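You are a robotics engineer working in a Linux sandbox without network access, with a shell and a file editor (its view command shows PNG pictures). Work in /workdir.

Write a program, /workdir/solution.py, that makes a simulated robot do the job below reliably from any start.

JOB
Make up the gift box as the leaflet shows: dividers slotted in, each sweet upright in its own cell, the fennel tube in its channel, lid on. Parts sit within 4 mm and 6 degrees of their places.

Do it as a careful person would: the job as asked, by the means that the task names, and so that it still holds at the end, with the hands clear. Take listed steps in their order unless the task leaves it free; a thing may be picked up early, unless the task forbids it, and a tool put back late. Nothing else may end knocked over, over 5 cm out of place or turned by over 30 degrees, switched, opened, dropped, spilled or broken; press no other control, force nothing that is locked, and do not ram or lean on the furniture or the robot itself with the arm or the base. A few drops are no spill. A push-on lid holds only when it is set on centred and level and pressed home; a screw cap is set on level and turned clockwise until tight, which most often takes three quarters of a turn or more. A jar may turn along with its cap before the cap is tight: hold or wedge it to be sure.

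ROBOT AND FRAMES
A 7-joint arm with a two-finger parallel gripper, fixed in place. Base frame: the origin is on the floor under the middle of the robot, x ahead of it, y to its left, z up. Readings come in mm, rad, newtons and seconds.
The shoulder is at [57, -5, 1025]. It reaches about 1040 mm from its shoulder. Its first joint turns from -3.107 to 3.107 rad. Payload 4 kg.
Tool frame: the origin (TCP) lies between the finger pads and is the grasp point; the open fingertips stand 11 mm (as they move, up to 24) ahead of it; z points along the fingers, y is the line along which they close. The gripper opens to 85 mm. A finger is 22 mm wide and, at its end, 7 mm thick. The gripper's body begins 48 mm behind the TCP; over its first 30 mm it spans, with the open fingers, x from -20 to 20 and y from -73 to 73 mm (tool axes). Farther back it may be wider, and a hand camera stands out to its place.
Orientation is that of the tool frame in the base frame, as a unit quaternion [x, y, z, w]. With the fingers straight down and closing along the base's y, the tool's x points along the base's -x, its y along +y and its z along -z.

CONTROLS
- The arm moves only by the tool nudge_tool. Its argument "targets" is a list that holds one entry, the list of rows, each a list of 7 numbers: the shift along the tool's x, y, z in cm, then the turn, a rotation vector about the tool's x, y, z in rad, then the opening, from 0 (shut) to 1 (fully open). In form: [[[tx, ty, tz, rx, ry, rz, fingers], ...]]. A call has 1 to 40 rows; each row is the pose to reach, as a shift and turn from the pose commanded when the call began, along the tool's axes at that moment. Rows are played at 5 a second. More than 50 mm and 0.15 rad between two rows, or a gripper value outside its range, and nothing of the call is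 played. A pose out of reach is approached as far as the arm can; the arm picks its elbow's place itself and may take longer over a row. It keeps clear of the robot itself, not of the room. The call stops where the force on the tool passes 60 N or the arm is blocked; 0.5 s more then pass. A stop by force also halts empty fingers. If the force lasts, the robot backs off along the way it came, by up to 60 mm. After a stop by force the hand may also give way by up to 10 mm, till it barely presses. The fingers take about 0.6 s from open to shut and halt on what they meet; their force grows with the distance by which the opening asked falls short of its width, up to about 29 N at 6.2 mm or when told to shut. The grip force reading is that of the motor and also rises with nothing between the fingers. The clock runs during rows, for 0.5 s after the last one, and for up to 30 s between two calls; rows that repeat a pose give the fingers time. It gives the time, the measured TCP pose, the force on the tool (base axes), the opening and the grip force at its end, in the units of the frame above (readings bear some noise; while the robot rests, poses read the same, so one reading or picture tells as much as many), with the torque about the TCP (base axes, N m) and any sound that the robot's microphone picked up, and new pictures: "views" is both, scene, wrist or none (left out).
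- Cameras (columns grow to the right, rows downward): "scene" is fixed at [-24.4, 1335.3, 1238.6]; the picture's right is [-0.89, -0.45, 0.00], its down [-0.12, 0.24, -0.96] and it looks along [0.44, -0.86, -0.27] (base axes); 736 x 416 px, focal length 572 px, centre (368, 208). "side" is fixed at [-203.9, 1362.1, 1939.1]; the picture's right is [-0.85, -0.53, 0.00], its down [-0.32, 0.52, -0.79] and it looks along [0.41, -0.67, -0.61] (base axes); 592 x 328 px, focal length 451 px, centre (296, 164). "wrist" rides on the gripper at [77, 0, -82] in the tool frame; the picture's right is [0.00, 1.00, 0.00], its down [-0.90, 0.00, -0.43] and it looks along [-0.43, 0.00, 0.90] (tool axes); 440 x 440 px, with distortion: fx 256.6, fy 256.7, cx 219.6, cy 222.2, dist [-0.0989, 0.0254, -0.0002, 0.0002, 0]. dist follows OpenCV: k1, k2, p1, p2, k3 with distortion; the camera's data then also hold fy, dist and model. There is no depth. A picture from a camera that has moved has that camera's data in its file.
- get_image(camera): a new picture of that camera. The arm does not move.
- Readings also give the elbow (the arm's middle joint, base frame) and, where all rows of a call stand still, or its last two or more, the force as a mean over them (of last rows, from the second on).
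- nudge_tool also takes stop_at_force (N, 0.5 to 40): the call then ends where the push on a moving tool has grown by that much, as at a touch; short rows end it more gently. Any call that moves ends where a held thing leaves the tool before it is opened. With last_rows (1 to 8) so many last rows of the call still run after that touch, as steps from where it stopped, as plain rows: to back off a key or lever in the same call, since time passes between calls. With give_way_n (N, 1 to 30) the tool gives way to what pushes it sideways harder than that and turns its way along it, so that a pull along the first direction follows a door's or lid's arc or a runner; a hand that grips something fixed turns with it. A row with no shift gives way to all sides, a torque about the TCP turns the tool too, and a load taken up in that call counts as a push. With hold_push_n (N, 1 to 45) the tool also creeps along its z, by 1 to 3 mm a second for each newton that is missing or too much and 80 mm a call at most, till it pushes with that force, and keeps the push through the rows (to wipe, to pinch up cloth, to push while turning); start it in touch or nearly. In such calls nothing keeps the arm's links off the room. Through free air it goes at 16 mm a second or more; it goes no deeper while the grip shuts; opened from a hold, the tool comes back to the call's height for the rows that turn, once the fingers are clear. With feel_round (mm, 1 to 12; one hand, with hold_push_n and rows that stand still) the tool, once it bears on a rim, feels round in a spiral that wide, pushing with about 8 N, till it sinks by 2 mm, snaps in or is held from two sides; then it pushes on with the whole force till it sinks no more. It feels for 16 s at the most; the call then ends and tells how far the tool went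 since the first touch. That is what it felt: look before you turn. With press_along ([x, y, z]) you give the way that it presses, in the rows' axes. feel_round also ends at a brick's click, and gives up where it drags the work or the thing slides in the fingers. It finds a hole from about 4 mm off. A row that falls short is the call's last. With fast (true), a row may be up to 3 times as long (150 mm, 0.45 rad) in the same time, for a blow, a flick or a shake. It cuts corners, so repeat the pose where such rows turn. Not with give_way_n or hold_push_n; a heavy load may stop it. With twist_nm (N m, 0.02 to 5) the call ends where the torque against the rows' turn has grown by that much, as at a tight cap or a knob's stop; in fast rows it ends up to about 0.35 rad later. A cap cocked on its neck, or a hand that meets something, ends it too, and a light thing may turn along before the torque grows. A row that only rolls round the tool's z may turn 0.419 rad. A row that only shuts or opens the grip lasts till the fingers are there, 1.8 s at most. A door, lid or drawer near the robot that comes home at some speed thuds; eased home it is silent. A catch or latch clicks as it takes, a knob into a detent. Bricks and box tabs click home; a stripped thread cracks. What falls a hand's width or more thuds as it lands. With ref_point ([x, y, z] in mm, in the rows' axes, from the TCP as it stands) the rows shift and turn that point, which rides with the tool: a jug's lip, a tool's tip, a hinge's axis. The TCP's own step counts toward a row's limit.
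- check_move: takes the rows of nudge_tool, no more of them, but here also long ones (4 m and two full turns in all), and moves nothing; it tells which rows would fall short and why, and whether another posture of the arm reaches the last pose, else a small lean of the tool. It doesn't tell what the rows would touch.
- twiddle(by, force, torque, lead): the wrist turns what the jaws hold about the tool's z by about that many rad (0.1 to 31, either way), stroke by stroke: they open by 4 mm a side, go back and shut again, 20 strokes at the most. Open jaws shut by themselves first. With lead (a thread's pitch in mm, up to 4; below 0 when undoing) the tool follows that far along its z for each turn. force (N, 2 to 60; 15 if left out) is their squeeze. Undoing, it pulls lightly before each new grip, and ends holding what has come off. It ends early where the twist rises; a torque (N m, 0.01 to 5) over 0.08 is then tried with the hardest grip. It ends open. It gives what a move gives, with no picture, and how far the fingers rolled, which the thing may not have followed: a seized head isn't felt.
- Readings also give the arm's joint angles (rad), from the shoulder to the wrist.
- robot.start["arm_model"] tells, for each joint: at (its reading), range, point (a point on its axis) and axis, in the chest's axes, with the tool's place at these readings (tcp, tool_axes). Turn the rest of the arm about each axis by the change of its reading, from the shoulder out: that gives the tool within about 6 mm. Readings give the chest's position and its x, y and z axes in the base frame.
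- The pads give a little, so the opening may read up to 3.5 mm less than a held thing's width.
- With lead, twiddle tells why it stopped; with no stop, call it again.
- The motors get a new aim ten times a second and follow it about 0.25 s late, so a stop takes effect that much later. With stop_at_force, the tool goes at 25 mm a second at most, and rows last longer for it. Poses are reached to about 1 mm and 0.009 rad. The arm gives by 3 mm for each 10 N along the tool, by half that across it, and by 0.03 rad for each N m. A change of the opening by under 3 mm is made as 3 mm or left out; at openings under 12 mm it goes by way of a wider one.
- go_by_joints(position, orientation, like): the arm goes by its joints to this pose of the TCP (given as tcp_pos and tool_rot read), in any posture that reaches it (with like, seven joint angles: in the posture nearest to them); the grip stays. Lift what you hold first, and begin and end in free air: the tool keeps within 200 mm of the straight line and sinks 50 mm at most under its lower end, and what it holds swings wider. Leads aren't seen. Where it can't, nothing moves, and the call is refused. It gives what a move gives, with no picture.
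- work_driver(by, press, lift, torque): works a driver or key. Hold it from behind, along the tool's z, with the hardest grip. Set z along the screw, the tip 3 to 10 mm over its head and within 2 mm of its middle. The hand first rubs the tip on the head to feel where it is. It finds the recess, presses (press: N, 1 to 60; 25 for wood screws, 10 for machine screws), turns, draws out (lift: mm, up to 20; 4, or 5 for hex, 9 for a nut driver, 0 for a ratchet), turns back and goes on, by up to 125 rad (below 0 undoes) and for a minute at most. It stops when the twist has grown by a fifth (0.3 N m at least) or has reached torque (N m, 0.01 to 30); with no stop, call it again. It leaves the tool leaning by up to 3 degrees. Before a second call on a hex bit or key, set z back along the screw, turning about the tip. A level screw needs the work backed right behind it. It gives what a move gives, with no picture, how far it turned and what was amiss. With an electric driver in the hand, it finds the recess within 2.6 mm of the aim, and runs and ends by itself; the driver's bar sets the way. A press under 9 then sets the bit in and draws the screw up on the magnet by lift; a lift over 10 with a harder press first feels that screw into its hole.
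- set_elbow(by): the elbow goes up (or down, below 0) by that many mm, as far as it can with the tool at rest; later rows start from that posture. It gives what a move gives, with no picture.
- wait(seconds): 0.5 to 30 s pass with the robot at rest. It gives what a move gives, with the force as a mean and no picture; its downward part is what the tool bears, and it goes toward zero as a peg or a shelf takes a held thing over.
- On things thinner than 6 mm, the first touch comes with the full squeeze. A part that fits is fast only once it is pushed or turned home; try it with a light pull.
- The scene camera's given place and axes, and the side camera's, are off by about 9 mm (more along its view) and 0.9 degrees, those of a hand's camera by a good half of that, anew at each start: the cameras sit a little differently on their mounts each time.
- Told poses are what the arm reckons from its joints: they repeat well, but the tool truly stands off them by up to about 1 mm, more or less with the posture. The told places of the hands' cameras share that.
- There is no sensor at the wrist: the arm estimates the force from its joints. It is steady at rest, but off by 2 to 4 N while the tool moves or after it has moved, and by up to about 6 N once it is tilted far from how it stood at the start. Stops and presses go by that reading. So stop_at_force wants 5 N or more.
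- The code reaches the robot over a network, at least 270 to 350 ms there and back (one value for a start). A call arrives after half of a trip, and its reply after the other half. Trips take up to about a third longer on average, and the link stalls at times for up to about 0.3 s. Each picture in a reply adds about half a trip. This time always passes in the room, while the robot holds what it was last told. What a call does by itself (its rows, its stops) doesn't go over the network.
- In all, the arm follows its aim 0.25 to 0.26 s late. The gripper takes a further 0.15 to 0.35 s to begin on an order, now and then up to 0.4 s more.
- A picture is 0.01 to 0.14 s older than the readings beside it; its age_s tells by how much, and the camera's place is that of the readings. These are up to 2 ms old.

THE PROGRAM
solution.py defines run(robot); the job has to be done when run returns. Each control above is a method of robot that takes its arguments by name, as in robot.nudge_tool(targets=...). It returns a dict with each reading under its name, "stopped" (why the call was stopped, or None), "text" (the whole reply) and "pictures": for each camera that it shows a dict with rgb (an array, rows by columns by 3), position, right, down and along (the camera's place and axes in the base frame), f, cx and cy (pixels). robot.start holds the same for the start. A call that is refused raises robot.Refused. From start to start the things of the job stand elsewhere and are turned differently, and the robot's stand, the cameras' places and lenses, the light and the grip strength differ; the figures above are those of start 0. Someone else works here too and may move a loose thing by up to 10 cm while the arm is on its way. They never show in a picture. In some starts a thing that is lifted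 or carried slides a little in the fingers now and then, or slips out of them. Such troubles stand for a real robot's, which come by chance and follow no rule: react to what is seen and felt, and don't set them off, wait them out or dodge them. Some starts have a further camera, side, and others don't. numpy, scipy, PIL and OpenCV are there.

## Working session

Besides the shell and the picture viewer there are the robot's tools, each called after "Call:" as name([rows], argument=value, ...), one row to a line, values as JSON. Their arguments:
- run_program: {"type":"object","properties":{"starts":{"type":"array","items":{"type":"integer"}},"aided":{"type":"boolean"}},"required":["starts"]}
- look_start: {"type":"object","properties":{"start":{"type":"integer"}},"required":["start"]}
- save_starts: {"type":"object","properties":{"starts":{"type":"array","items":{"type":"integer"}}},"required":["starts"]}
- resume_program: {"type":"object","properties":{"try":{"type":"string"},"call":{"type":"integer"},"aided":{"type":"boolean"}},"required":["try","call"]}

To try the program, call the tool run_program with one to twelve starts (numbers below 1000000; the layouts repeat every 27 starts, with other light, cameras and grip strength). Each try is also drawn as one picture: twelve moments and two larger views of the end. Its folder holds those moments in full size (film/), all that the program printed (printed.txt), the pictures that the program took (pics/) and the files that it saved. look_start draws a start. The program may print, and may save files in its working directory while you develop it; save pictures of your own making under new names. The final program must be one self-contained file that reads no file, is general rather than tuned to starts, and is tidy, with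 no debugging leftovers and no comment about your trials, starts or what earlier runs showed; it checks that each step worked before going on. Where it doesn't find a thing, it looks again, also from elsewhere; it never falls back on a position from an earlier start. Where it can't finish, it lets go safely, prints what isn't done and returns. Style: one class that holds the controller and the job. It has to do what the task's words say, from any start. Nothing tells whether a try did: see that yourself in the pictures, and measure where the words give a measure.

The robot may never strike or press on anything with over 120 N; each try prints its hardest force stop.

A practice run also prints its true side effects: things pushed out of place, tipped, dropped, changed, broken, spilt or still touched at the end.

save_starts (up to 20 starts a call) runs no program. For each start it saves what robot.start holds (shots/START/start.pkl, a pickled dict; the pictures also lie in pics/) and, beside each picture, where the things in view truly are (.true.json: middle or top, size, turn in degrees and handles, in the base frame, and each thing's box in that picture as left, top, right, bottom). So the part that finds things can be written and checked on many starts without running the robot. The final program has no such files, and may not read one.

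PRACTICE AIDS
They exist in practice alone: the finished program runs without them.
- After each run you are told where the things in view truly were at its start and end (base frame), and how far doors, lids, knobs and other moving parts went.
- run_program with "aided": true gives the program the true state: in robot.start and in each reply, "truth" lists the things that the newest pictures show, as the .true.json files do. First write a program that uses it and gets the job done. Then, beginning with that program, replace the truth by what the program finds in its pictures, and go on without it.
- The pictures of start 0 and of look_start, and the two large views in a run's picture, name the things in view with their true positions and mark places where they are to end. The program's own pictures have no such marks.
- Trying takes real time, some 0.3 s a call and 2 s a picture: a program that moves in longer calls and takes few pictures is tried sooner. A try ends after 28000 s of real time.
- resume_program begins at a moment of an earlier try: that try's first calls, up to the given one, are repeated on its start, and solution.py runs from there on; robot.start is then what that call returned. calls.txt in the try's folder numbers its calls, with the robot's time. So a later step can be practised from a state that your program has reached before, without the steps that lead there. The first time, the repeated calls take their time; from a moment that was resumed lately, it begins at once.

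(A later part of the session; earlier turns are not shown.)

```bash
cd /workdir && cat p1b.py
```

```text
# ---------------------------------------------------------------- things that have fallen

def turned_shape(profile):
    """The surface of a round thing. The profile's rows are radius, height and the material up to the next row."""
    points, areas, materials = [], [], []
    for (r0, z0, material), (r1, z1, _) in zip(profile, profile[1:]):
        rings = int(np.ceil(np.hypot(r1 - r0, z1 - z0) / 4.0)) if material else 0
        for share in (np.arange(rings) + 0.5) / rings:
            r, z = r0 + share * (r1 - r0), z0 + share * (z1 - z0)
            count = max(8, int(1.2 * r))
            for angle in (np.arange(count) + share) * 2 * np.pi / count:
                points.append(apply(pose(yaw=angle), (r, 0, z)))
                areas.append(apply(pose(yaw=angle), (z1 - z0, 0, r0 - r1)) * 2 * np.pi * r / count / rings)
                materials.append(material)
    return SimpleNamespace(points=np.array(points), areas=np.array(areas), materials=materials, weights=1.0, shade=0.0)


def sweet_shape(kind):
    """A sweet in its paper cup, about its middle."""
    body = {"laddu": ((14.5, 0), (13, 6.3), (8.3, 11.8), (0, 14)),
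            "barfi": ((13.5, 0), (13.5, 12.5), (12, 14), (0, 14)),
            "peda": ((14.8, 0), (14.5, 9.5), (10, 13.7), (6, 14)),
            "pink": ((14.8, 0), (14.5, 9.5), (10, 13.7), (0, 14))}[kind]
    cup = ((0, -14, "white"), (13.7, -14, "white"), (17.5, -0.5, None))
    return turned_shape((*cup, *((r, z, kind) for r, z in body)))


def divider_shape(length):
    """A divider about its middle, with x along it and z toward its top.

    Its steep faces may be in deep shade. A fringe of points just outside it counts the other way round.
    """
    along = np.r_[-length / 2 - 2, np.linspace(1 - length / 2, length / 2 - 1, 24), length / 2 + 2]
    faces = corners(along, (-1.5, 1.5), (-11.5, *np.linspace(-9, 9, 7), 11.5))
    edges = corners(along, (-3, -0.7, 0.7, 3), (-10, 10))
    points = np.vstack([faces, edges])
    areas = np.vstack([np.sign(faces) * [0, DIVIDER_HEIGHT / 7, 0], np.sign(edges) * [0, 0, CARD / 2]]) * length / 24
    inside = np.all(np.abs(points) <= np.array([length, CARD, DIVIDER_HEIGHT]) / 2, axis=1)
    return SimpleNamespace(points=points, areas=areas, materials=["divider"] * len(points),
                           weights=np.where(inside, 1.0, -0.5), shade=0.75)


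def strokes(length):
    """Kernels with one straight line each."""
    x, y = grid(length / 2, length / 2, 1.0)
    return [((np.abs(np.cos(a) * y - np.sin(a) * x) < 0.6) & (np.hypot(x, y) <= length / 2)).astype(np.uint8)
            for a in np.arange(0, 180, 22.5) * DEG]


def evidence(view, material, too_big):
    """Per pixel, from -1 against the material to 1 for it; 0 in patches that one of the kernels fits into."""
    colours = cv2.GaussianBlur(view.rgb, (0, 0), 1.0)
    like = likeness(colours, material, 1.5)
    layer = like * (colours.min(2) + 1 if material in ("white", "pink") else 1)
    closed = cv2.dilate(layer, np.ones((3, 3)))
    background = np.max([cv2.morphologyEx(closed, cv2.MORPH_OPEN, kernel) for kernel in too_big], 0)
    standing_out = ramp(background / (layer + 1e-3), 0.9, 0.6) * (0.7 if material == "white" else 1)
    return (like * (1 + standing_out) - 1) * view.free


def fit_shape(views, shape, too_big, places, turns):
    """The pose at which a shape best explains several views, evolved from many guesses: score and pose."""
    names, material = np.unique(shape.materials, return_inverse=True)
    maps = [np.array([evidence(view, name, too_big) for name in names]) for view in views]
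    size = np.linalg.norm(shape.areas, axis=1).sum() / 4

    def scores(places, turns):
        axes = turns.as_matrix().transpose(0, 2, 1)
        points, areas = shape.points @ axes + places[:, None], shape.areas @ axes
        areas *= 1 - shape.shade * ramp(areas[..., 2:] / np.linalg.norm(shape.areas, axis=1)[:, None], 0.8, 0.1)
        total = 0.0
        for view, layers in zip(views, maps):
            toward = view.camera[:3, 3] - places
            shown = np.maximum(areas @ (toward / np.linalg.norm(toward, axis=1)[:, None])[..., None], 0)[..., 0]
            at = np.clip(np.rint(project(view, points)), 0, np.array(view.free.shape[::-1]) - 1).astype(int)
            total = total + (shown * shape.weights * layers[material, at[..., 1], at[..., 0]]).sum(1)
        return total / (size * len(views))

    random = np.random.default_rng(0)
    reach = np.sqrt(np.mean(shape.points ** 2, 0).sum() - np.mean(shape.points ** 2, 0))
    for spread in np.geomspace(4.0, 0.4, 10):
        score = np.concatenate([scores(places[i:i + 1000], turns[i:i + 1000]) for i in range(0, len(places), 1000)])
        best = np.argsort(-score)[:int(25 * spread)]
        result = pose(places[best[0]], turn=turns[best[0]].as_rotvec())
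        parents = np.resize(best, 900)
        noise = random.normal(size=(900, 6)) * spread * (np.arange(900) >= len(best))[:, None]
        places = places[parents] + noise[:, :3] * [0.7, 0.7, 1.5]
        turns = turns[parents] * Rotation.from_rotvec(noise[:, 3:] / reach)
    return score.max(), result


def fit_sweet(views, kind, centre, radius):
    """A sweet that lies anyhow round a point: score and the pose of its middle."""
    random = np.random.default_rng(0)
    count = int(3 * radius ** 2)
    places = random.uniform((*centre[:2] - radius, BENCH + 14), (*centre[:2] + radius, BENCH + 52), (count, 3))
    return fit_shape(views, sweet_shape(kind), strokes(76), places, Rotation.random(count, random))


def fit_tube(views, guess):
    """The tube, level or not, near a guess: score and the pose of its middle."""
    radius, end, joint = TUBE_WIDTH / 2, TUBE_LENGTH / 2, TUBE_LENGTH / 2 - TUBE_CAP
    shape = turned_shape(((0, -end, "cap"), (radius, -end, "cap"), (radius, -joint, "fennel"),
                          (radius, joint, "cap"), (radius, end, "cap"), (0, end, None)))
    random = np.random.default_rng(0)
    places = random.uniform((*guess[:2, 3] - 20, BENCH + 7), (*guess[:2, 3] + 20, BENCH + 50), (8000, 3))
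    angles = random.uniform(-1, 1, (8000, 2)) * [10 * DEG, 20 * DEG] + [yaw_of(guess), np.pi / 2]
    score, tube = fit_shape(views, shape, [BROAD_PATCH], places, Rotation.from_euler("ZY", angles))
    x, y, z = tube[:3, 2]
    return score, pose(tube[:3, 3], np.arctan2(y, x)) @ pose(turn=(0, -np.arcsin(z), 0))


def search_fallen_divider(view, centre, radius, length):
    """A white strip of that length round a point: score and a level pose along it."""
    step, reach, z = 2.0, 112, BENCH + 20
    layer = altered(view, rgb=evidence(view, "divider", [BROAD_PATCH]))
    white, _, x, y = plan(layer, pose((*centre[:2], z)), radius + reach, radius + reach, step)

    def template(u, v):
        u, v = np.abs(u) - length / 2, np.abs(v)
        return [mean_over((u < 0) & (v < 1.5)) + 0.4 * mean_over((u < 0) & (v < 10))
                - 0.5 * mean_over((u > 8) & (u < 20) & (v < 3)) - 0.5 * mean_over((u < 0) & (v > 22) & (v < 28))]

    score, yaws = sweep([cv2.dilate(white, np.ones((2, 2)))], template, reach, step, np.arange(0, 180, 2) * DEG)
    return peak(np.where(np.hypot(x, y) <= radius, score, -1), yaws, x, y, centre, z)


def notched(views, divider, length, side):
    """How clearly notches show as gaps in the divider's top edge (side 1) or its bottom edge (side -1)."""
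    gaps = []
    for view in views:
        facing = np.sign(apply(inverse(divider), view.camera[:3, 3])[1])
        rows = [(0, side * DIVIDER_HEIGHT / 2)] if abs(divider[2, 2]) > 0.7 else [(facing * 1.5, side * 6)]
        for notch, (y, z) in product(NOTCHES[length], rows):
            colours, seen = sample(view, apply(divider, corners(notch + np.arange(-10, 10.1, 0.5), [y], [z]))[None])
            if seen.all():
                blue = colours[0, :, 2] + 5
                gaps.append(1 - blue[10:-10].min() / min(np.median(blue[:10]), np.median(blue[-10:])))
    return np.mean(gaps) if gaps else 0.0


def fit_divider(views, guess, eye, length):
    """A divider that lies anyhow, from a guess that was seen from an eye: score and the pose of its middle."""
    random = np.random.default_rng(0)
    count = 6000
    ends = apply(guess, [(-length / 2, 0, 0), (length / 2, 0, 0)]) + random.normal(size=(count, 2, 3)) * [4, 4, 0]
    heights = random.uniform(BENCH, BENCH + 50, (count, 2, 1))
    ends = eye + (ends - eye) * (heights - eye[2]) / (guess[2, 3] - eye[2])
    x, y, z = (ends[:, 1] - ends[:, 0]).T
    angles = np.c_[np.arctan2(y, x), -np.arctan2(z, np.hypot(x, y)), random.uniform(-0.5, 0.5, count) * np.pi]
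    score, divider = fit_shape(views, divider_shape(length), [BROAD_PATCH], ends.mean(1), Rotation.from_euler("ZYX", angles))
    divider = divider @ pose(turn=(np.pi * (divider[2, 2] < 0), 0, 0))
    top = notched(views, divider, length, 1)
    bottom = 0.12 if divider[2, 2] > 0.7 else notched(views, divider, length, -1)
    fit_divider.notches = (top, bottom)  # DBG
    return score, divider @ pose(turn=(np.pi * ((top > bottom) != (length == LONG)), 0, 0))
```

```bash
cd /workdir && sed -n 1,520p p2.py
```

```text
# ---------------------------------------------------------------- the job

@lru_cache
def finger_outline(opening):
    """Points on both fingers, in the tool's frame, from the tips up."""
    points = []
    for up in (*np.arange(0.0, 22.0, 1.5), *np.arange(24.0, 46.0, 3.0)):
        across = opening / 2 + np.linspace(0, np.interp(up, (6, 10, 22, 45), (7, 13, 13, 17)), 4)
        points.append(corners(np.linspace(-11, 11, 5), (*across, *-across), [tip_length(opening) - up]))
    return np.vstack(points)


@lru_cache
def hand_outline(opening):
    """Points on the fingers, on the gripper's body and on the wrist behind it."""
    body = corners((-20, 20), np.linspace(-73, 73, 9), (-48, -63, -78))
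    ring = np.array([(np.cos(angle), np.sin(angle), 0) for angle in np.arange(0, 360, 20) * DEG])
    wrist = [radius * ring + [0, 0, z] for radius, z in ((42, -92), (42, -110), (42, -130), (50, -150), (50, -170))]
    return np.vstack([finger_outline(opening), body, *wrist])


def box_blocks(box, inside):
    """The box as blocks, filled to a height. A block is the pose of the middle of its top and its half sizes."""
    (x, y), half = BOX_HALF - CARD / 2, CARD / 2
    return [(box @ pose((0, 0, inside)), BOX_HALF),
            *((box @ pose((side * x, 0, BOX_HEIGHT)), (half, BOX_HALF[1])) for side in (-1, 1)),
            *((box @ pose((0, side * y, BOX_HEIGHT)), (BOX_HALF[0], half)) for side in (-1, 1))]


def headroom(tool, opening, blocks, sweets=(), floor=TRAY):
    """By how much the hand has to stay over this pose to clear the floor, these blocks and these sweets."""
    points = apply(tool, hand_outline(opening))
    ground = np.full(len(points), floor)
    for top, half in blocks:
        over = np.all(np.abs((points - top[:3, 3]) @ top[:3, :2]) < np.add(half, 1.5), axis=1)
        ground[over] = np.maximum(ground[over], top[2, 3])
    for sweet in sweets:
        near = np.linalg.norm((points - sweet[:3, 3])[:, :2], axis=1) < SWEET_WIDTH / 2 - 1
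        ground[near] = np.maximum(ground[near], sweet[2, 3] + SWEET_HEIGHT)
    return max(0.0, np.max(ground + 0.7 - points[:, 2]))


def divider_outline(length):
    """Points round a divider, in the frame of the middle of its top edge."""
    return corners((-length / 2 - 2, length / 2 + 2), (-4, 4), (0, -DIVIDER_HEIGHT))


def awkward(tool, rise):
    """Whether the hand can't work at this pose and that far above it."""
    return not in_reach(tool, rise) or twist(tool) > 100 * DEG


def unmasked(view):
    """The same view for looking at what is between the fingers."""
    return altered(view, free=np.ones_like(view.free))


class GiftBoxPacker:
    """Drives the arm and packs the box."""

    def __init__(self, robot):
        self.robot = robot
        self.mount = np.eye(4)
        self.white = np.full(3, 175.0, np.float32)
        self.opening = FULL_OPENING
        self.sweet_grips = dict.fromkeys(SWEET_SEEN_AT, SWEET_WIDTH - 1.8)
        self.overview, self.spares, self.left_standing, self.missed = [], [], [], []
        self.last_seen, self.homes, self.served = {}, {}, set()
        self.box = self.box_view = self.rack = self.load = self.lifted = None
        self.read(robot.start)
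        self.aim = self.tool

    # ------------------------------------------------------------ moving

    def read(self, reply):
        self.reply = reply
        self.tool = pose(reply["tcp_pos"], turn=Rotation.from_quat(reply["tool_rot"]).as_rotvec())
        self.width = reply["gripper_width"]

    def path(self, stations, step):
        """Poses from the present aim through the stations; the hand never turns through its wrist's stop."""
        heading, lean = heading_and_lean(self.aim)
        wrist = bearing(self.aim[:3, 3]) + self.reply["joint angles"][6]
        last = np.r_[self.aim[:3, 3], wrist + wrap(heading - wrist), lean]
        poses = []
        for station in stations:
            heading, lean = heading_and_lean(station)
            goal = np.r_[station[:3, 3], outward(heading, station[:3, 3], 2 * np.pi), lean]
            change = goal - last
            turn = abs(change[3]) + np.linalg.norm(change[4:])
            count = int(np.ceil(max(np.linalg.norm(change[:3]) / step, turn / 0.14, 0.1)))
            for share in np.arange(1, count + 1) / count:
                at = last + share * change
                poses.append(pose(at[:3], turn=at[4:]) @ hand_axes(at[3], 0))
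            last = goal
        return poses

    def play(self, poses, look=False, pressing=False, **options):
        """Plays poses as rows, and keeps track of the pose that the arm aims at, which it only nearly reaches."""
        for first in range(0, len(poses), 40):
            batch = poses[first:first + 40]
            steps = [inverse(self.aim) @ each for each in batch]
            rows = [[*step[:3, 3] / 10, *turn_of(step), self.opening / FULL_OPENING] for step in steps]
            views = "wrist" if look and first + 40 >= len(poses) else "none"
            self.read(self.robot.nudge_tool(targets=[np.array(rows).tolist()], views=views, **options))
            if self.load:
                self.load.last_at = (self.tool @ self.load.held)[:3, 3]
                if self.width < self.opening + 0.6:
                    dbg("LOST", self.load.name, self.tool[:3, 3], self.width, self.opening)  # DBG
                    self.last_seen[self.load.name], self.load = self.load.last_at, None
            if self.reply["stopped"]:
                self.aim = self.tool
                return False
            error = inverse(batch[-1]) @ self.tool
            small = np.linalg.norm(error[:3, 3]) < 2 and np.linalg.norm(turn_of(error)) < 1 * DEG
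            share = 0.0 if pressing else 0.25 if small else 1.0
            self.aim = batch[-1] @ pose(share * error[:3, 3], turn=share * turn_of(error))
        return True

    def move(self, *stations, opening=None, step=45.0, look=False):
        """Moves through free air. With look, gives the wrist camera's view from the end."""
        if opening is not None:
            self.opening = opening
        for _ in range(3):
            poses = self.path(stations, step)
            if self.play(poses + poses[-1:] * (2 if look else 1), look):
                return self.view() if look else None
            stations = (shifted(self.aim, dz=20), *stations[-2:])
        raise RuntimeError(f"the arm was stopped on its way: {self.reply['stopped']}")

    def travel(self, target, **options):
        """Moves by way of a safe height."""
        stations = [target]
        if np.linalg.norm((target - self.aim)[:2, 3]) > 30:
            stations = [shifted(end, dz=TRAVEL_HEIGHT - end[2, 3]) for end in (self.aim, target)
                        if end[2, 3] < TRAVEL_HEIGHT - 5] + stations
        return self.move(*stations, **options)

    def lower(self, target, force=7.0, step=3.0):
        """Goes to a pose gently, till it is there or meets something. Gives the height that is left."""
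        self.play(self.path([target], step), pressing=True, stop_at_force=force)
        dbg("  lower", self.tool[2, 3] - target[2, 3], self.reply["ft_force"], (self.reply["stopped"] or "")[:50])  # DBG
        return self.tool[2, 3] - target[2, 3]

    def rise(self, height, **options):
        return self.move(shifted(self.aim, dz=height), step=12.0, **options)

    def feel_home(self, seat, clear, force, offsets):
        """Presses the load into its seat from a clear height; where it catches, tries a little to the side."""
        for offset in offsets:
            aim = pose(offset) @ seat
            self.move(shifted(self.aim, dz=seat[2, 3] + clear - self.aim[2, 3]), shifted(aim, dz=clear), step=3.0)
            if self.load and self.lower(shifted(aim, dz=-7), force, 2.0) < 7 + 5:
                return True
        return False

    # ------------------------------------------------------------ holding

    def grip(self, opening):
        self.opening = opening
        for _ in range(3):
            if self.play([self.aim] * 4, pressing=True):
                break

    def grip_softly(self, asked, least):
        """Shuts on a sweet, from the opening asked down, with too little force to dent it. False if it isn't there."""
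        for _ in range(20):
            self.grip(asked)
            force = self.reply["finger_force"]
            dbg("  grip", asked, self.width, force)  # DBG
            if 2 <= force <= 6.5 and self.width > asked + 0.7:
                return True
            self.grip(asked + 4)
            asked += np.clip((force - 5) / 4.5, -1.1, 2.0)
            if asked < least:
                break
        return False

    def lift(self, name, thing, outline, height):
        """Lifts what the fingers have shut on, given its pose and its outline in that frame. False if it isn't held."""
        self.load = self.lifted = SimpleNamespace(name=name, held=inverse(self.tool) @ thing, outline=outline,
                                                  origin=thing, rest=self.aim, width=self.width)
        self.rise(height)
        return self.load is not None

    def let_go(self, opening):
        self.load = None
        self.grip(opening)
        self.rise(35)

    def put_back(self):
        """Sets the load down at its place of rest. False if it is no longer held."""
        load = self.load
        if load:
            self.rise(25)
            self.travel(shifted(load.rest, dz=45), step=25.0)
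        if not self.load:
            return False
        self.lower(load.rest)
        self.let_go(load.width + 9)
        return True

    def slide(self, touch, opening, change):
        """Lays a fingertip on a light thing's top with about 2 N, and draws it along by a change of pose."""
        self.travel(shifted(touch, dz=25), opening=opening)
        forces = []
        if self.lower(shifted(touch, dz=4), 5.0) < 1.5:
            for height in np.arange(3.5, -3.5, -0.6):
                self.play([shifted(touch, dz=height)] * 5, pressing=True)
                forces.append(self.reply["ft_force"][2])
                if len(forces) > 3 and forces[-1] > np.median(forces[:-1]) + 1.7:
                    self.play(self.path([change @ self.aim], 1.0), pressing=True)
                    break
        dbg("  slide", forces)  # DBG
        self.rise(25)

    # ------------------------------------------------------------ looking

    def view(self):
        view = make_view(self.reply["pictures"]["wrist"], self.mount, self.tool, self.width)
        if self.load:
            hide(view, apply(self.tool @ self.load.held, self.load.outline))
        return view

    def look_over(self, point, height, heading=None, pitch=20 * DEG, back=0.0):
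        heading = bearing(point) if heading is None else heading
        opening = None if self.load else FULL_OPENING
        if self.aim[2, 3] < TRAVEL_HEIGHT - 50:
            self.rise(30)
        return self.travel(eye_pose(point, height, heading, pitch, back), opening=opening, look=True)

    def look_round(self, point):
        """Three views of a point from different sides."""
        spots = apply(pose((*point[:2], BENCH + 20), bearing(point)), [(-45, 50, 0), (45, 0, 0), (-45, -50, 0)])
        return [self.look_over(spot, 175, bearing(point)) for spot in spots]

    def survey(self, shift=(0, 0)):
        """Takes pictures of the whole bench."""
        self.overview = [self.look_over((*np.add(spot, shift), BENCH), 390, 0.0, 25 * DEG) for spot in SURVEY_SPOTS]

    def find(self, name, search, least):
        """Finds a thing from close by: where it was last seen, else where pictures of the whole bench show it."""
        near = self.last_seen.get(name)
        for shift in (None, (0, 0), (70, -90), (-30, 90)):
            if shift:
                self.survey(shift)
            if shift or near is None:
                found = [search(view, view.camera[:3, 3] + [60, 0, 0], 240) for view in self.overview]
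                near = max(found, key=lambda entry: entry[0])[1][:3, 3]
            view = self.look_over((*near[:2], BENCH), 290, back=40)
            score, place = search(view, near, 160)
            dbg("find", name, round(score, 2), place[:2, 3], yaw_of(place) / DEG)  # DBG
            if score >= least:
                self.last_seen[name] = place[:3, 3]
                return view, place
        raise RuntimeError(f"no {name} was found")

    # ------------------------------------------------------------ the box

    @property
    def box_blocks(self):
        return box_blocks(self.box, GRID_TOP)

    def look_at_box(self, box):
        middle = apply(box, (0, 0, BOX_HEIGHT))
        return self.look_over(middle, 200, outward(yaw_of(box), middle, np.pi / 2), back=25)

    def find_box(self, span=9.0, lift=0.6):
        """Finds the box anew, and the side that its channel is on."""
        for _ in range(TRIES):
            _, box = self.find("box", search_box, 0.6)
            view = self.look_at_box(box)
            fit = refine_box(view, search_box(view, box[:3, 3], 30)[1], span, lift)
            if fit is None or len(fit.hits) < 60:
                self.last_seen.pop("box")
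                self.survey()
                continue
            box = pose((*fit.pose[:2, 3], BENCH), yaw_of(fit.pose))
            if self.box is None:
                self.box = box @ pose(yaw=np.pi * (channel_side(view, fit.pose) < 0))
            self.box, self.box_view = aligned(box, self.box), view
            dbg("box", self.box[:3, 3], yaw_of(self.box) / DEG, channel_side(view, self.box), len(fit.hits))  # DBG
            return
        raise RuntimeError("the box's rim could not be made out")

    def calibrate_camera(self):
        """Learns how the camera sits on the hand by looking at the box from several sides."""
        for _ in range(TRIES):
            self.find_box(span=12.0, lift=4.0)
            middle = apply(self.box, (0, 0, BOX_HEIGHT))
            sightings = []
            for turn, aside, height in ((70, 0, 230), (0, 70, 250), (0, -70, 250), (-70, 0, 230), (0, 0, 170)):
                spot = middle + aside * pose(yaw=bearing(middle))[:3, 1]
                view = self.look_over(spot, height, bearing(middle) + turn * DEG, back=20)
                fit = refine_box(view, search_box(view, middle, 25)[1], 12.0, 4.0)
                if fit is not None:
                    sightings.append((view, fit))
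            if len(sightings) < 4:
                continue
            mount, box, worst = calibrate(sightings, self.mount, self.box)
            dbg("calib", len(sightings), mount[:3, 3], turn_of(mount) / DEG, box[:3, 3], yaw_of(box) / DEG, worst)  # DBG
            if worst < 0.5:
                self.mount, self.box = mount, box
                for view in self.overview:
                    view.camera = view.told @ mount
                return
        raise RuntimeError("the pictures of the box don't agree")

    def box_in(self, view, within, least_hits=0):
        """The box's pose as a view shows it, or None unless that is near where it was."""
        fit = refine_box(view, self.box, 6.0)
        dbg("  box", fit and (fit.pose[:3, 3], yaw_of(fit.pose) / DEG, len(fit.hits)))  # DBG
        if fit is None or len(fit.hits) < least_hits or apart(fit.pose, self.box) > within:
            return None
        return pose((*fit.pose[:2, 3], BENCH), yaw_of(fit.pose))

    def check_box(self):
        """Takes a new picture of the whole box and brings its pose up to date."""
        self.box_view = self.look_at_box(self.box)
        box = self.box_in(self.box_view, 6.0, 70)
        if box is None:
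            self.find_box()
        else:
            self.box = box

    def hover(self, place, bottom, go):
        """Brings the load over the box, which may have been moved meanwhile. Gives the view from there.

        Place gives the tool's goal from the load's pose in the hand, bottom is the height to keep
        the load at, and go is the way to move. Gives None if the load is lost.
        """
        unmoved = False
        for _ in range(TRIES):
            if not self.load:
                return None
            goal, before = place(self.load.held), self.box
            lowest = apply(goal @ self.load.held, self.load.outline)[:, 2].min()
            view = go(shifted(goal, dz=bottom - lowest), step=25.0, look=True)
            if self.load and (unmoved or self.box_in(view, 4.0) is not None):
                return view
            self.check_box()
            unmoved = apart(before, self.box) < 3
        raise RuntimeError("the box does not stay in its place")

    # ------------------------------------------------------------ the dividers

    def find_rack(self):
        for _ in range(TRIES):
            self.rack = refine_rack(*self.find("rack of dividers", search_rack, 0.5))
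            if self.rack is not None:
                self.spares = [(self.rack @ pose((0, row, DIVIDER_HEIGHT)), length)
                               for row, (length, *_) in zip(RACK_ROWS, DIVIDERS)]
                return
            self.last_seen.pop("rack of dividers")
            self.survey()
        raise RuntimeError("the edges of the rack's board could not be made out")

    def in_box(self, number):
        _, x, y, yaw = DIVIDERS[number]
        return self.box @ pose((x, y, GRID_TOP), yaw)

    def divider_is_in(self, number):
        return shows_divider(self.box_view, self.in_box(number), DIVIDERS[number][0])

    def take_divider(self, top, length):
        """Lifts a divider that should stand with the middle of its top edge at a pose, which is the load's frame."""
        heading = outward(yaw_of(top), top[:3, 3])
        top, self.last_seen["divider"] = pose(top[:3, 3], heading), top[:3, 3]
        trace = trace_divider(self.look_over(top[:3, 3], 160, heading, 15 * DEG, back=-12), top, length)
        dbg("  trace", trace and (trace.ends, trace.share, apply(inverse(top), trace.pose[:3, 3])))  # DBG
        if trace is None or None in trace.ends or abs(trace.ends[1] - trace.ends[0] - length) > 5:
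            return False
        top, self.white = trace.pose @ pose((np.mean(trace.ends), 0, 0)), trace.colour
        grasp = hand_pose(apply(top, (1, 0, -9)), hand_axes(yaw_of(top), 15 * DEG), CARD)
        grasp = shifted(grasp, dz=headroom(grasp, CARD, [], floor=BOARD + 0.5))
        self.move(shifted(grasp, dz=22), opening=13.0)
        if self.lower(grasp) > 7:
            return False
        self.grip(0.0)
        return self.lift("divider", top, divider_outline(length), BOARD + 65 - top[2, 3])

    def see_held_divider(self, view, length):
        """Corrects the divider's pose in the hand from the half of it that shows."""
        expected = view.tool @ self.load.held
        trace = trace_divider(unmasked(view), expected, length, 4.0, start=20.0)
        dbg("  held", trace and (apply(inverse(expected), trace.pose[:3, 3]), wrap(yaw_of(trace.pose) - yaw_of(expected)) / DEG, trace.ends, trace.share))  # DBG
        if trace is not None:
            along = 0.0 if trace.ends[1] is None else trace.ends[1] - length / 2
            self.load.held = inverse(view.tool) @ trace.pose @ pose((along, 0, 0))

    def carry_divider(self, number):
        def seat(held):
            top = self.in_box(number)
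            return pose(top[:3, 3], outward(yaw_of(top), top[:3, 3])) @ inverse(held)

        # Carried crosswise, a divider that slips lies on top of the rack and doesn't jam between its rows.
        length, top = DIVIDERS[number][0], self.aim @ self.load.held
        turn = np.copysign(35 * DEG, wrap(heading_and_lean(seat(self.load.held))[0] - heading_and_lean(self.aim)[0]))
        self.move(shifted(top @ pose(yaw=turn) @ inverse(self.load.held), dz=TRAVEL_HEIGHT - self.aim[2, 3]))
        for _ in range(3):
            view = self.hover(seat, CARRY_HEIGHT, self.travel)
            if view is None:
                return
            before = seat(self.load.held)
            self.see_held_divider(view, length)
            box = self.box_in(view, 2.0)
            self.box = self.box if box is None else box
            if apart(before, seat(self.load.held)) < 0.6:
                break
        held = self.load.held
        top = seat(held) @ held
        # Off its seat, the divider's ends pass the rim with room to spare.
        if length == LONG:
            askew = top @ pose(yaw=-12 * DEG * np.sign(wrap(yaw_of(top) - bearing(top[:3, 3]))))
        else:
            askew = pose(3 * self.box[:3, 1]) @ top
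        self.move(shifted(askew, dz=37) @ inverse(held))
        offsets = [aside * top[:3, 1] for aside in (0, 0.9, -0.9, 1.8, -1.8)]
        if self.lower(shifted(askew, dz=24) @ inverse(held), 8) < 2 and self.feel_home(seat(held), 24, 12, offsets):
            self.let_go(13.0)
        elif self.put_back():
            self.spares.append((self.lifted.origin, length))

    def slot_divider(self, number):
        """Slots in a divider. One that isn't where it should stand is fetched first, unless the others hem it in."""
        length = DIVIDERS[number][0]
        needed = sum(other == length for other, *_ in DIVIDERS[number:])
        for _ in range(2 * TRIES):
            if sum(other == length for _, other in self.spares) < needed:
                if not self.rescue_divider(number) and over_box(self.box, *self.last_seen.get("divider", (0, 0))[:2]):
                    continue
            index = next((index for index, (_, other) in enumerate(self.spares) if other == length), None)
            if index is not None and self.take_divider(*self.spares.pop(index)):
                self.carry_divider(number)
                break
        self.check_box()

    # ------------------------------------------------------------ a divider that has fallen

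    def other_dividers(self, number):
        """Top and length of the dividers that are in the box already or stand ready."""
        return [(self.in_box(other), DIVIDERS[other][0]) for other in range(number)] + self.spares

    def see_fallen_divider(self, number):
        """The pose of the middle of a divider that lies anyhow, or None."""
        def without_others(view):
            view = altered(view, rgb=view.rgb * 200 / self.white, free=view.free.copy())
            for top, size in self.other_dividers(number):
                hide(view, apply(top, divider_outline(size) * [1, 0.7, 0.25]))
            return view

        def search(view, centre, radius):
            return search_fallen_divider(without_others(view), centre, radius, length)

        length = DIVIDERS[number][0]
        view, guess = self.find("divider", search, 0.2)
        heading = outward(yaw_of(guess), guess[:3, 3], np.pi / 2)
        across = pose(guess[:3, 3], outward(yaw_of(guess), guess[:3, 3]))
        views = [self.look_over(apply(across, (0, aside, 0)), 215, heading, back=28) for aside in (-90, 0, 90)]
        score, divider = fit_divider([without_others(each) for each in views], guess, view.camera[:3, 3], length)
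        dbg("  fallen divider", score, divider[:3, 3], Rotation.from_matrix(divider[:3, :3]).as_euler("ZYX") / DEG, fit_divider.notches)  # DBG
        return divider if score > 0.05 else None

    def board_edge(self):
        """A frame at the foot of the board's side that faces the robot, with y into the board."""
        sides = [self.rack @ pose((side * BOARD_SIDE, -5, BENCH - BOARD), side * np.pi / 2) for side in (-1, 1)]
        return min(sides, key=lambda edge: np.linalg.norm(edge[:3, 3] - SHOULDER))

    def edge_pose(self, held):
        """The tool's pose that sets a divider down at the board's edge.

        One that is held by its faces stands there, or falls flat if it is upside down.
        One that is held by its edges lies a little more than half over the edge, so that it tips.
        """
        if abs(held[1, 1]) < 0.5:
            place = pose((0, -2.5, BOARD - BENCH + 2), turn=(-np.pi / 2, 0, 0))
        elif held[2, 2] < 0:
            place = pose((0, -3, 10))
        else:
            place = pose((0, -8, 10), turn=(215 * DEG, 0, 0))
        tools = (self.board_edge() @ place @ pose(yaw=half) @ inverse(held) for half in (0, np.pi))
        return min(tools, key=lambda tool: 10 * tool[2, 2] + twist(tool))

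    def plan_divider_grasp(self, divider, length, blocks, failed):
        """The best grasp, by the faces or by the edges: the tool's pose, the opening and the pose in the hand."""
        choices = []
        for quarter, half in product(range(4), (0, np.pi)):
            frame = divider @ pose(turn=(quarter * np.pi / 2, 0, 0)) @ pose(yaw=half)
            if tilt_of(frame) > 65 * DEG:
                continue
            width, height, rolls = (DIVIDER_HEIGHT, -2.5, (-12, 0, 12)) if quarter % 2 else (CARD, 1, (-30, -15, 0, 15, 30))
            for along, pitch, roll in product(np.linspace(-1, 1, 11) * (length / 2 - 10), (0, 12, 24), rolls):
                opening = width + 8 + abs(roll) / 5
                square, tool = (frame @ hand_pose((along, 0, height), hand_axes(0, pitch * DEG, each * DEG), width)
                                for each in (0, roll))
                over = headroom(tool, opening, blocks, floor=BENCH)
                held = inverse(shifted(square, dz=over)) @ divider
                goal, lean = self.edge_pose(held), heading_and_lean(tool)[1]
                unfit = not in_reach(tool, 50) or not in_reach(goal, 50) or self.near_leaflet(tool, lean @ tool[:3, 1])
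                cost = over * (2 if quarter % 2 else 1) + abs(along) / 20 + abs(roll) / 8 + 3 * np.linalg.norm(lean) ** 2
                cost += sum(np.exp(3 * (twist(each) - 140 * DEG)) for each in (tool, goal))
                cost += 4 * sum(apart(tool, other) < 20 for other in failed)
                choices.append((cost + 1000 * unfit, shifted(tool, dz=over), opening, held))
                if cost + 1000 * unfit <= min(choice[0] for choice in choices): best = (cost, unfit, quarter, along, pitch, roll, over, twist(tool) / DEG, twist(goal) / DEG)  # DBG
        dbg("  divider plan", best)  # DBG
        return min(choices, key=lambda choice: choice[0])[1:]

    def push_upright(self):
        """Pushes the foot of a divider that leans on the board's edge till it stands against it."""
        edge = self.board_edge()
        start, end, back = (hand_pose(apply(edge, (0, -11 - gap, 0)), hand_axes(yaw_of(edge) + np.pi / 2, 0), 0)
                            for gap in (20, CARD, 10))
        self.move(shifted(start, dz=25), opening=0.0)
        self.lower(start, 5.0)
        self.play(self.path([end, end, back], 1.5), pressing=True)
        dbg("  pushed", self.reply["ft_force"], self.reply["stopped"])  # DBG
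        self.rise(35)
```

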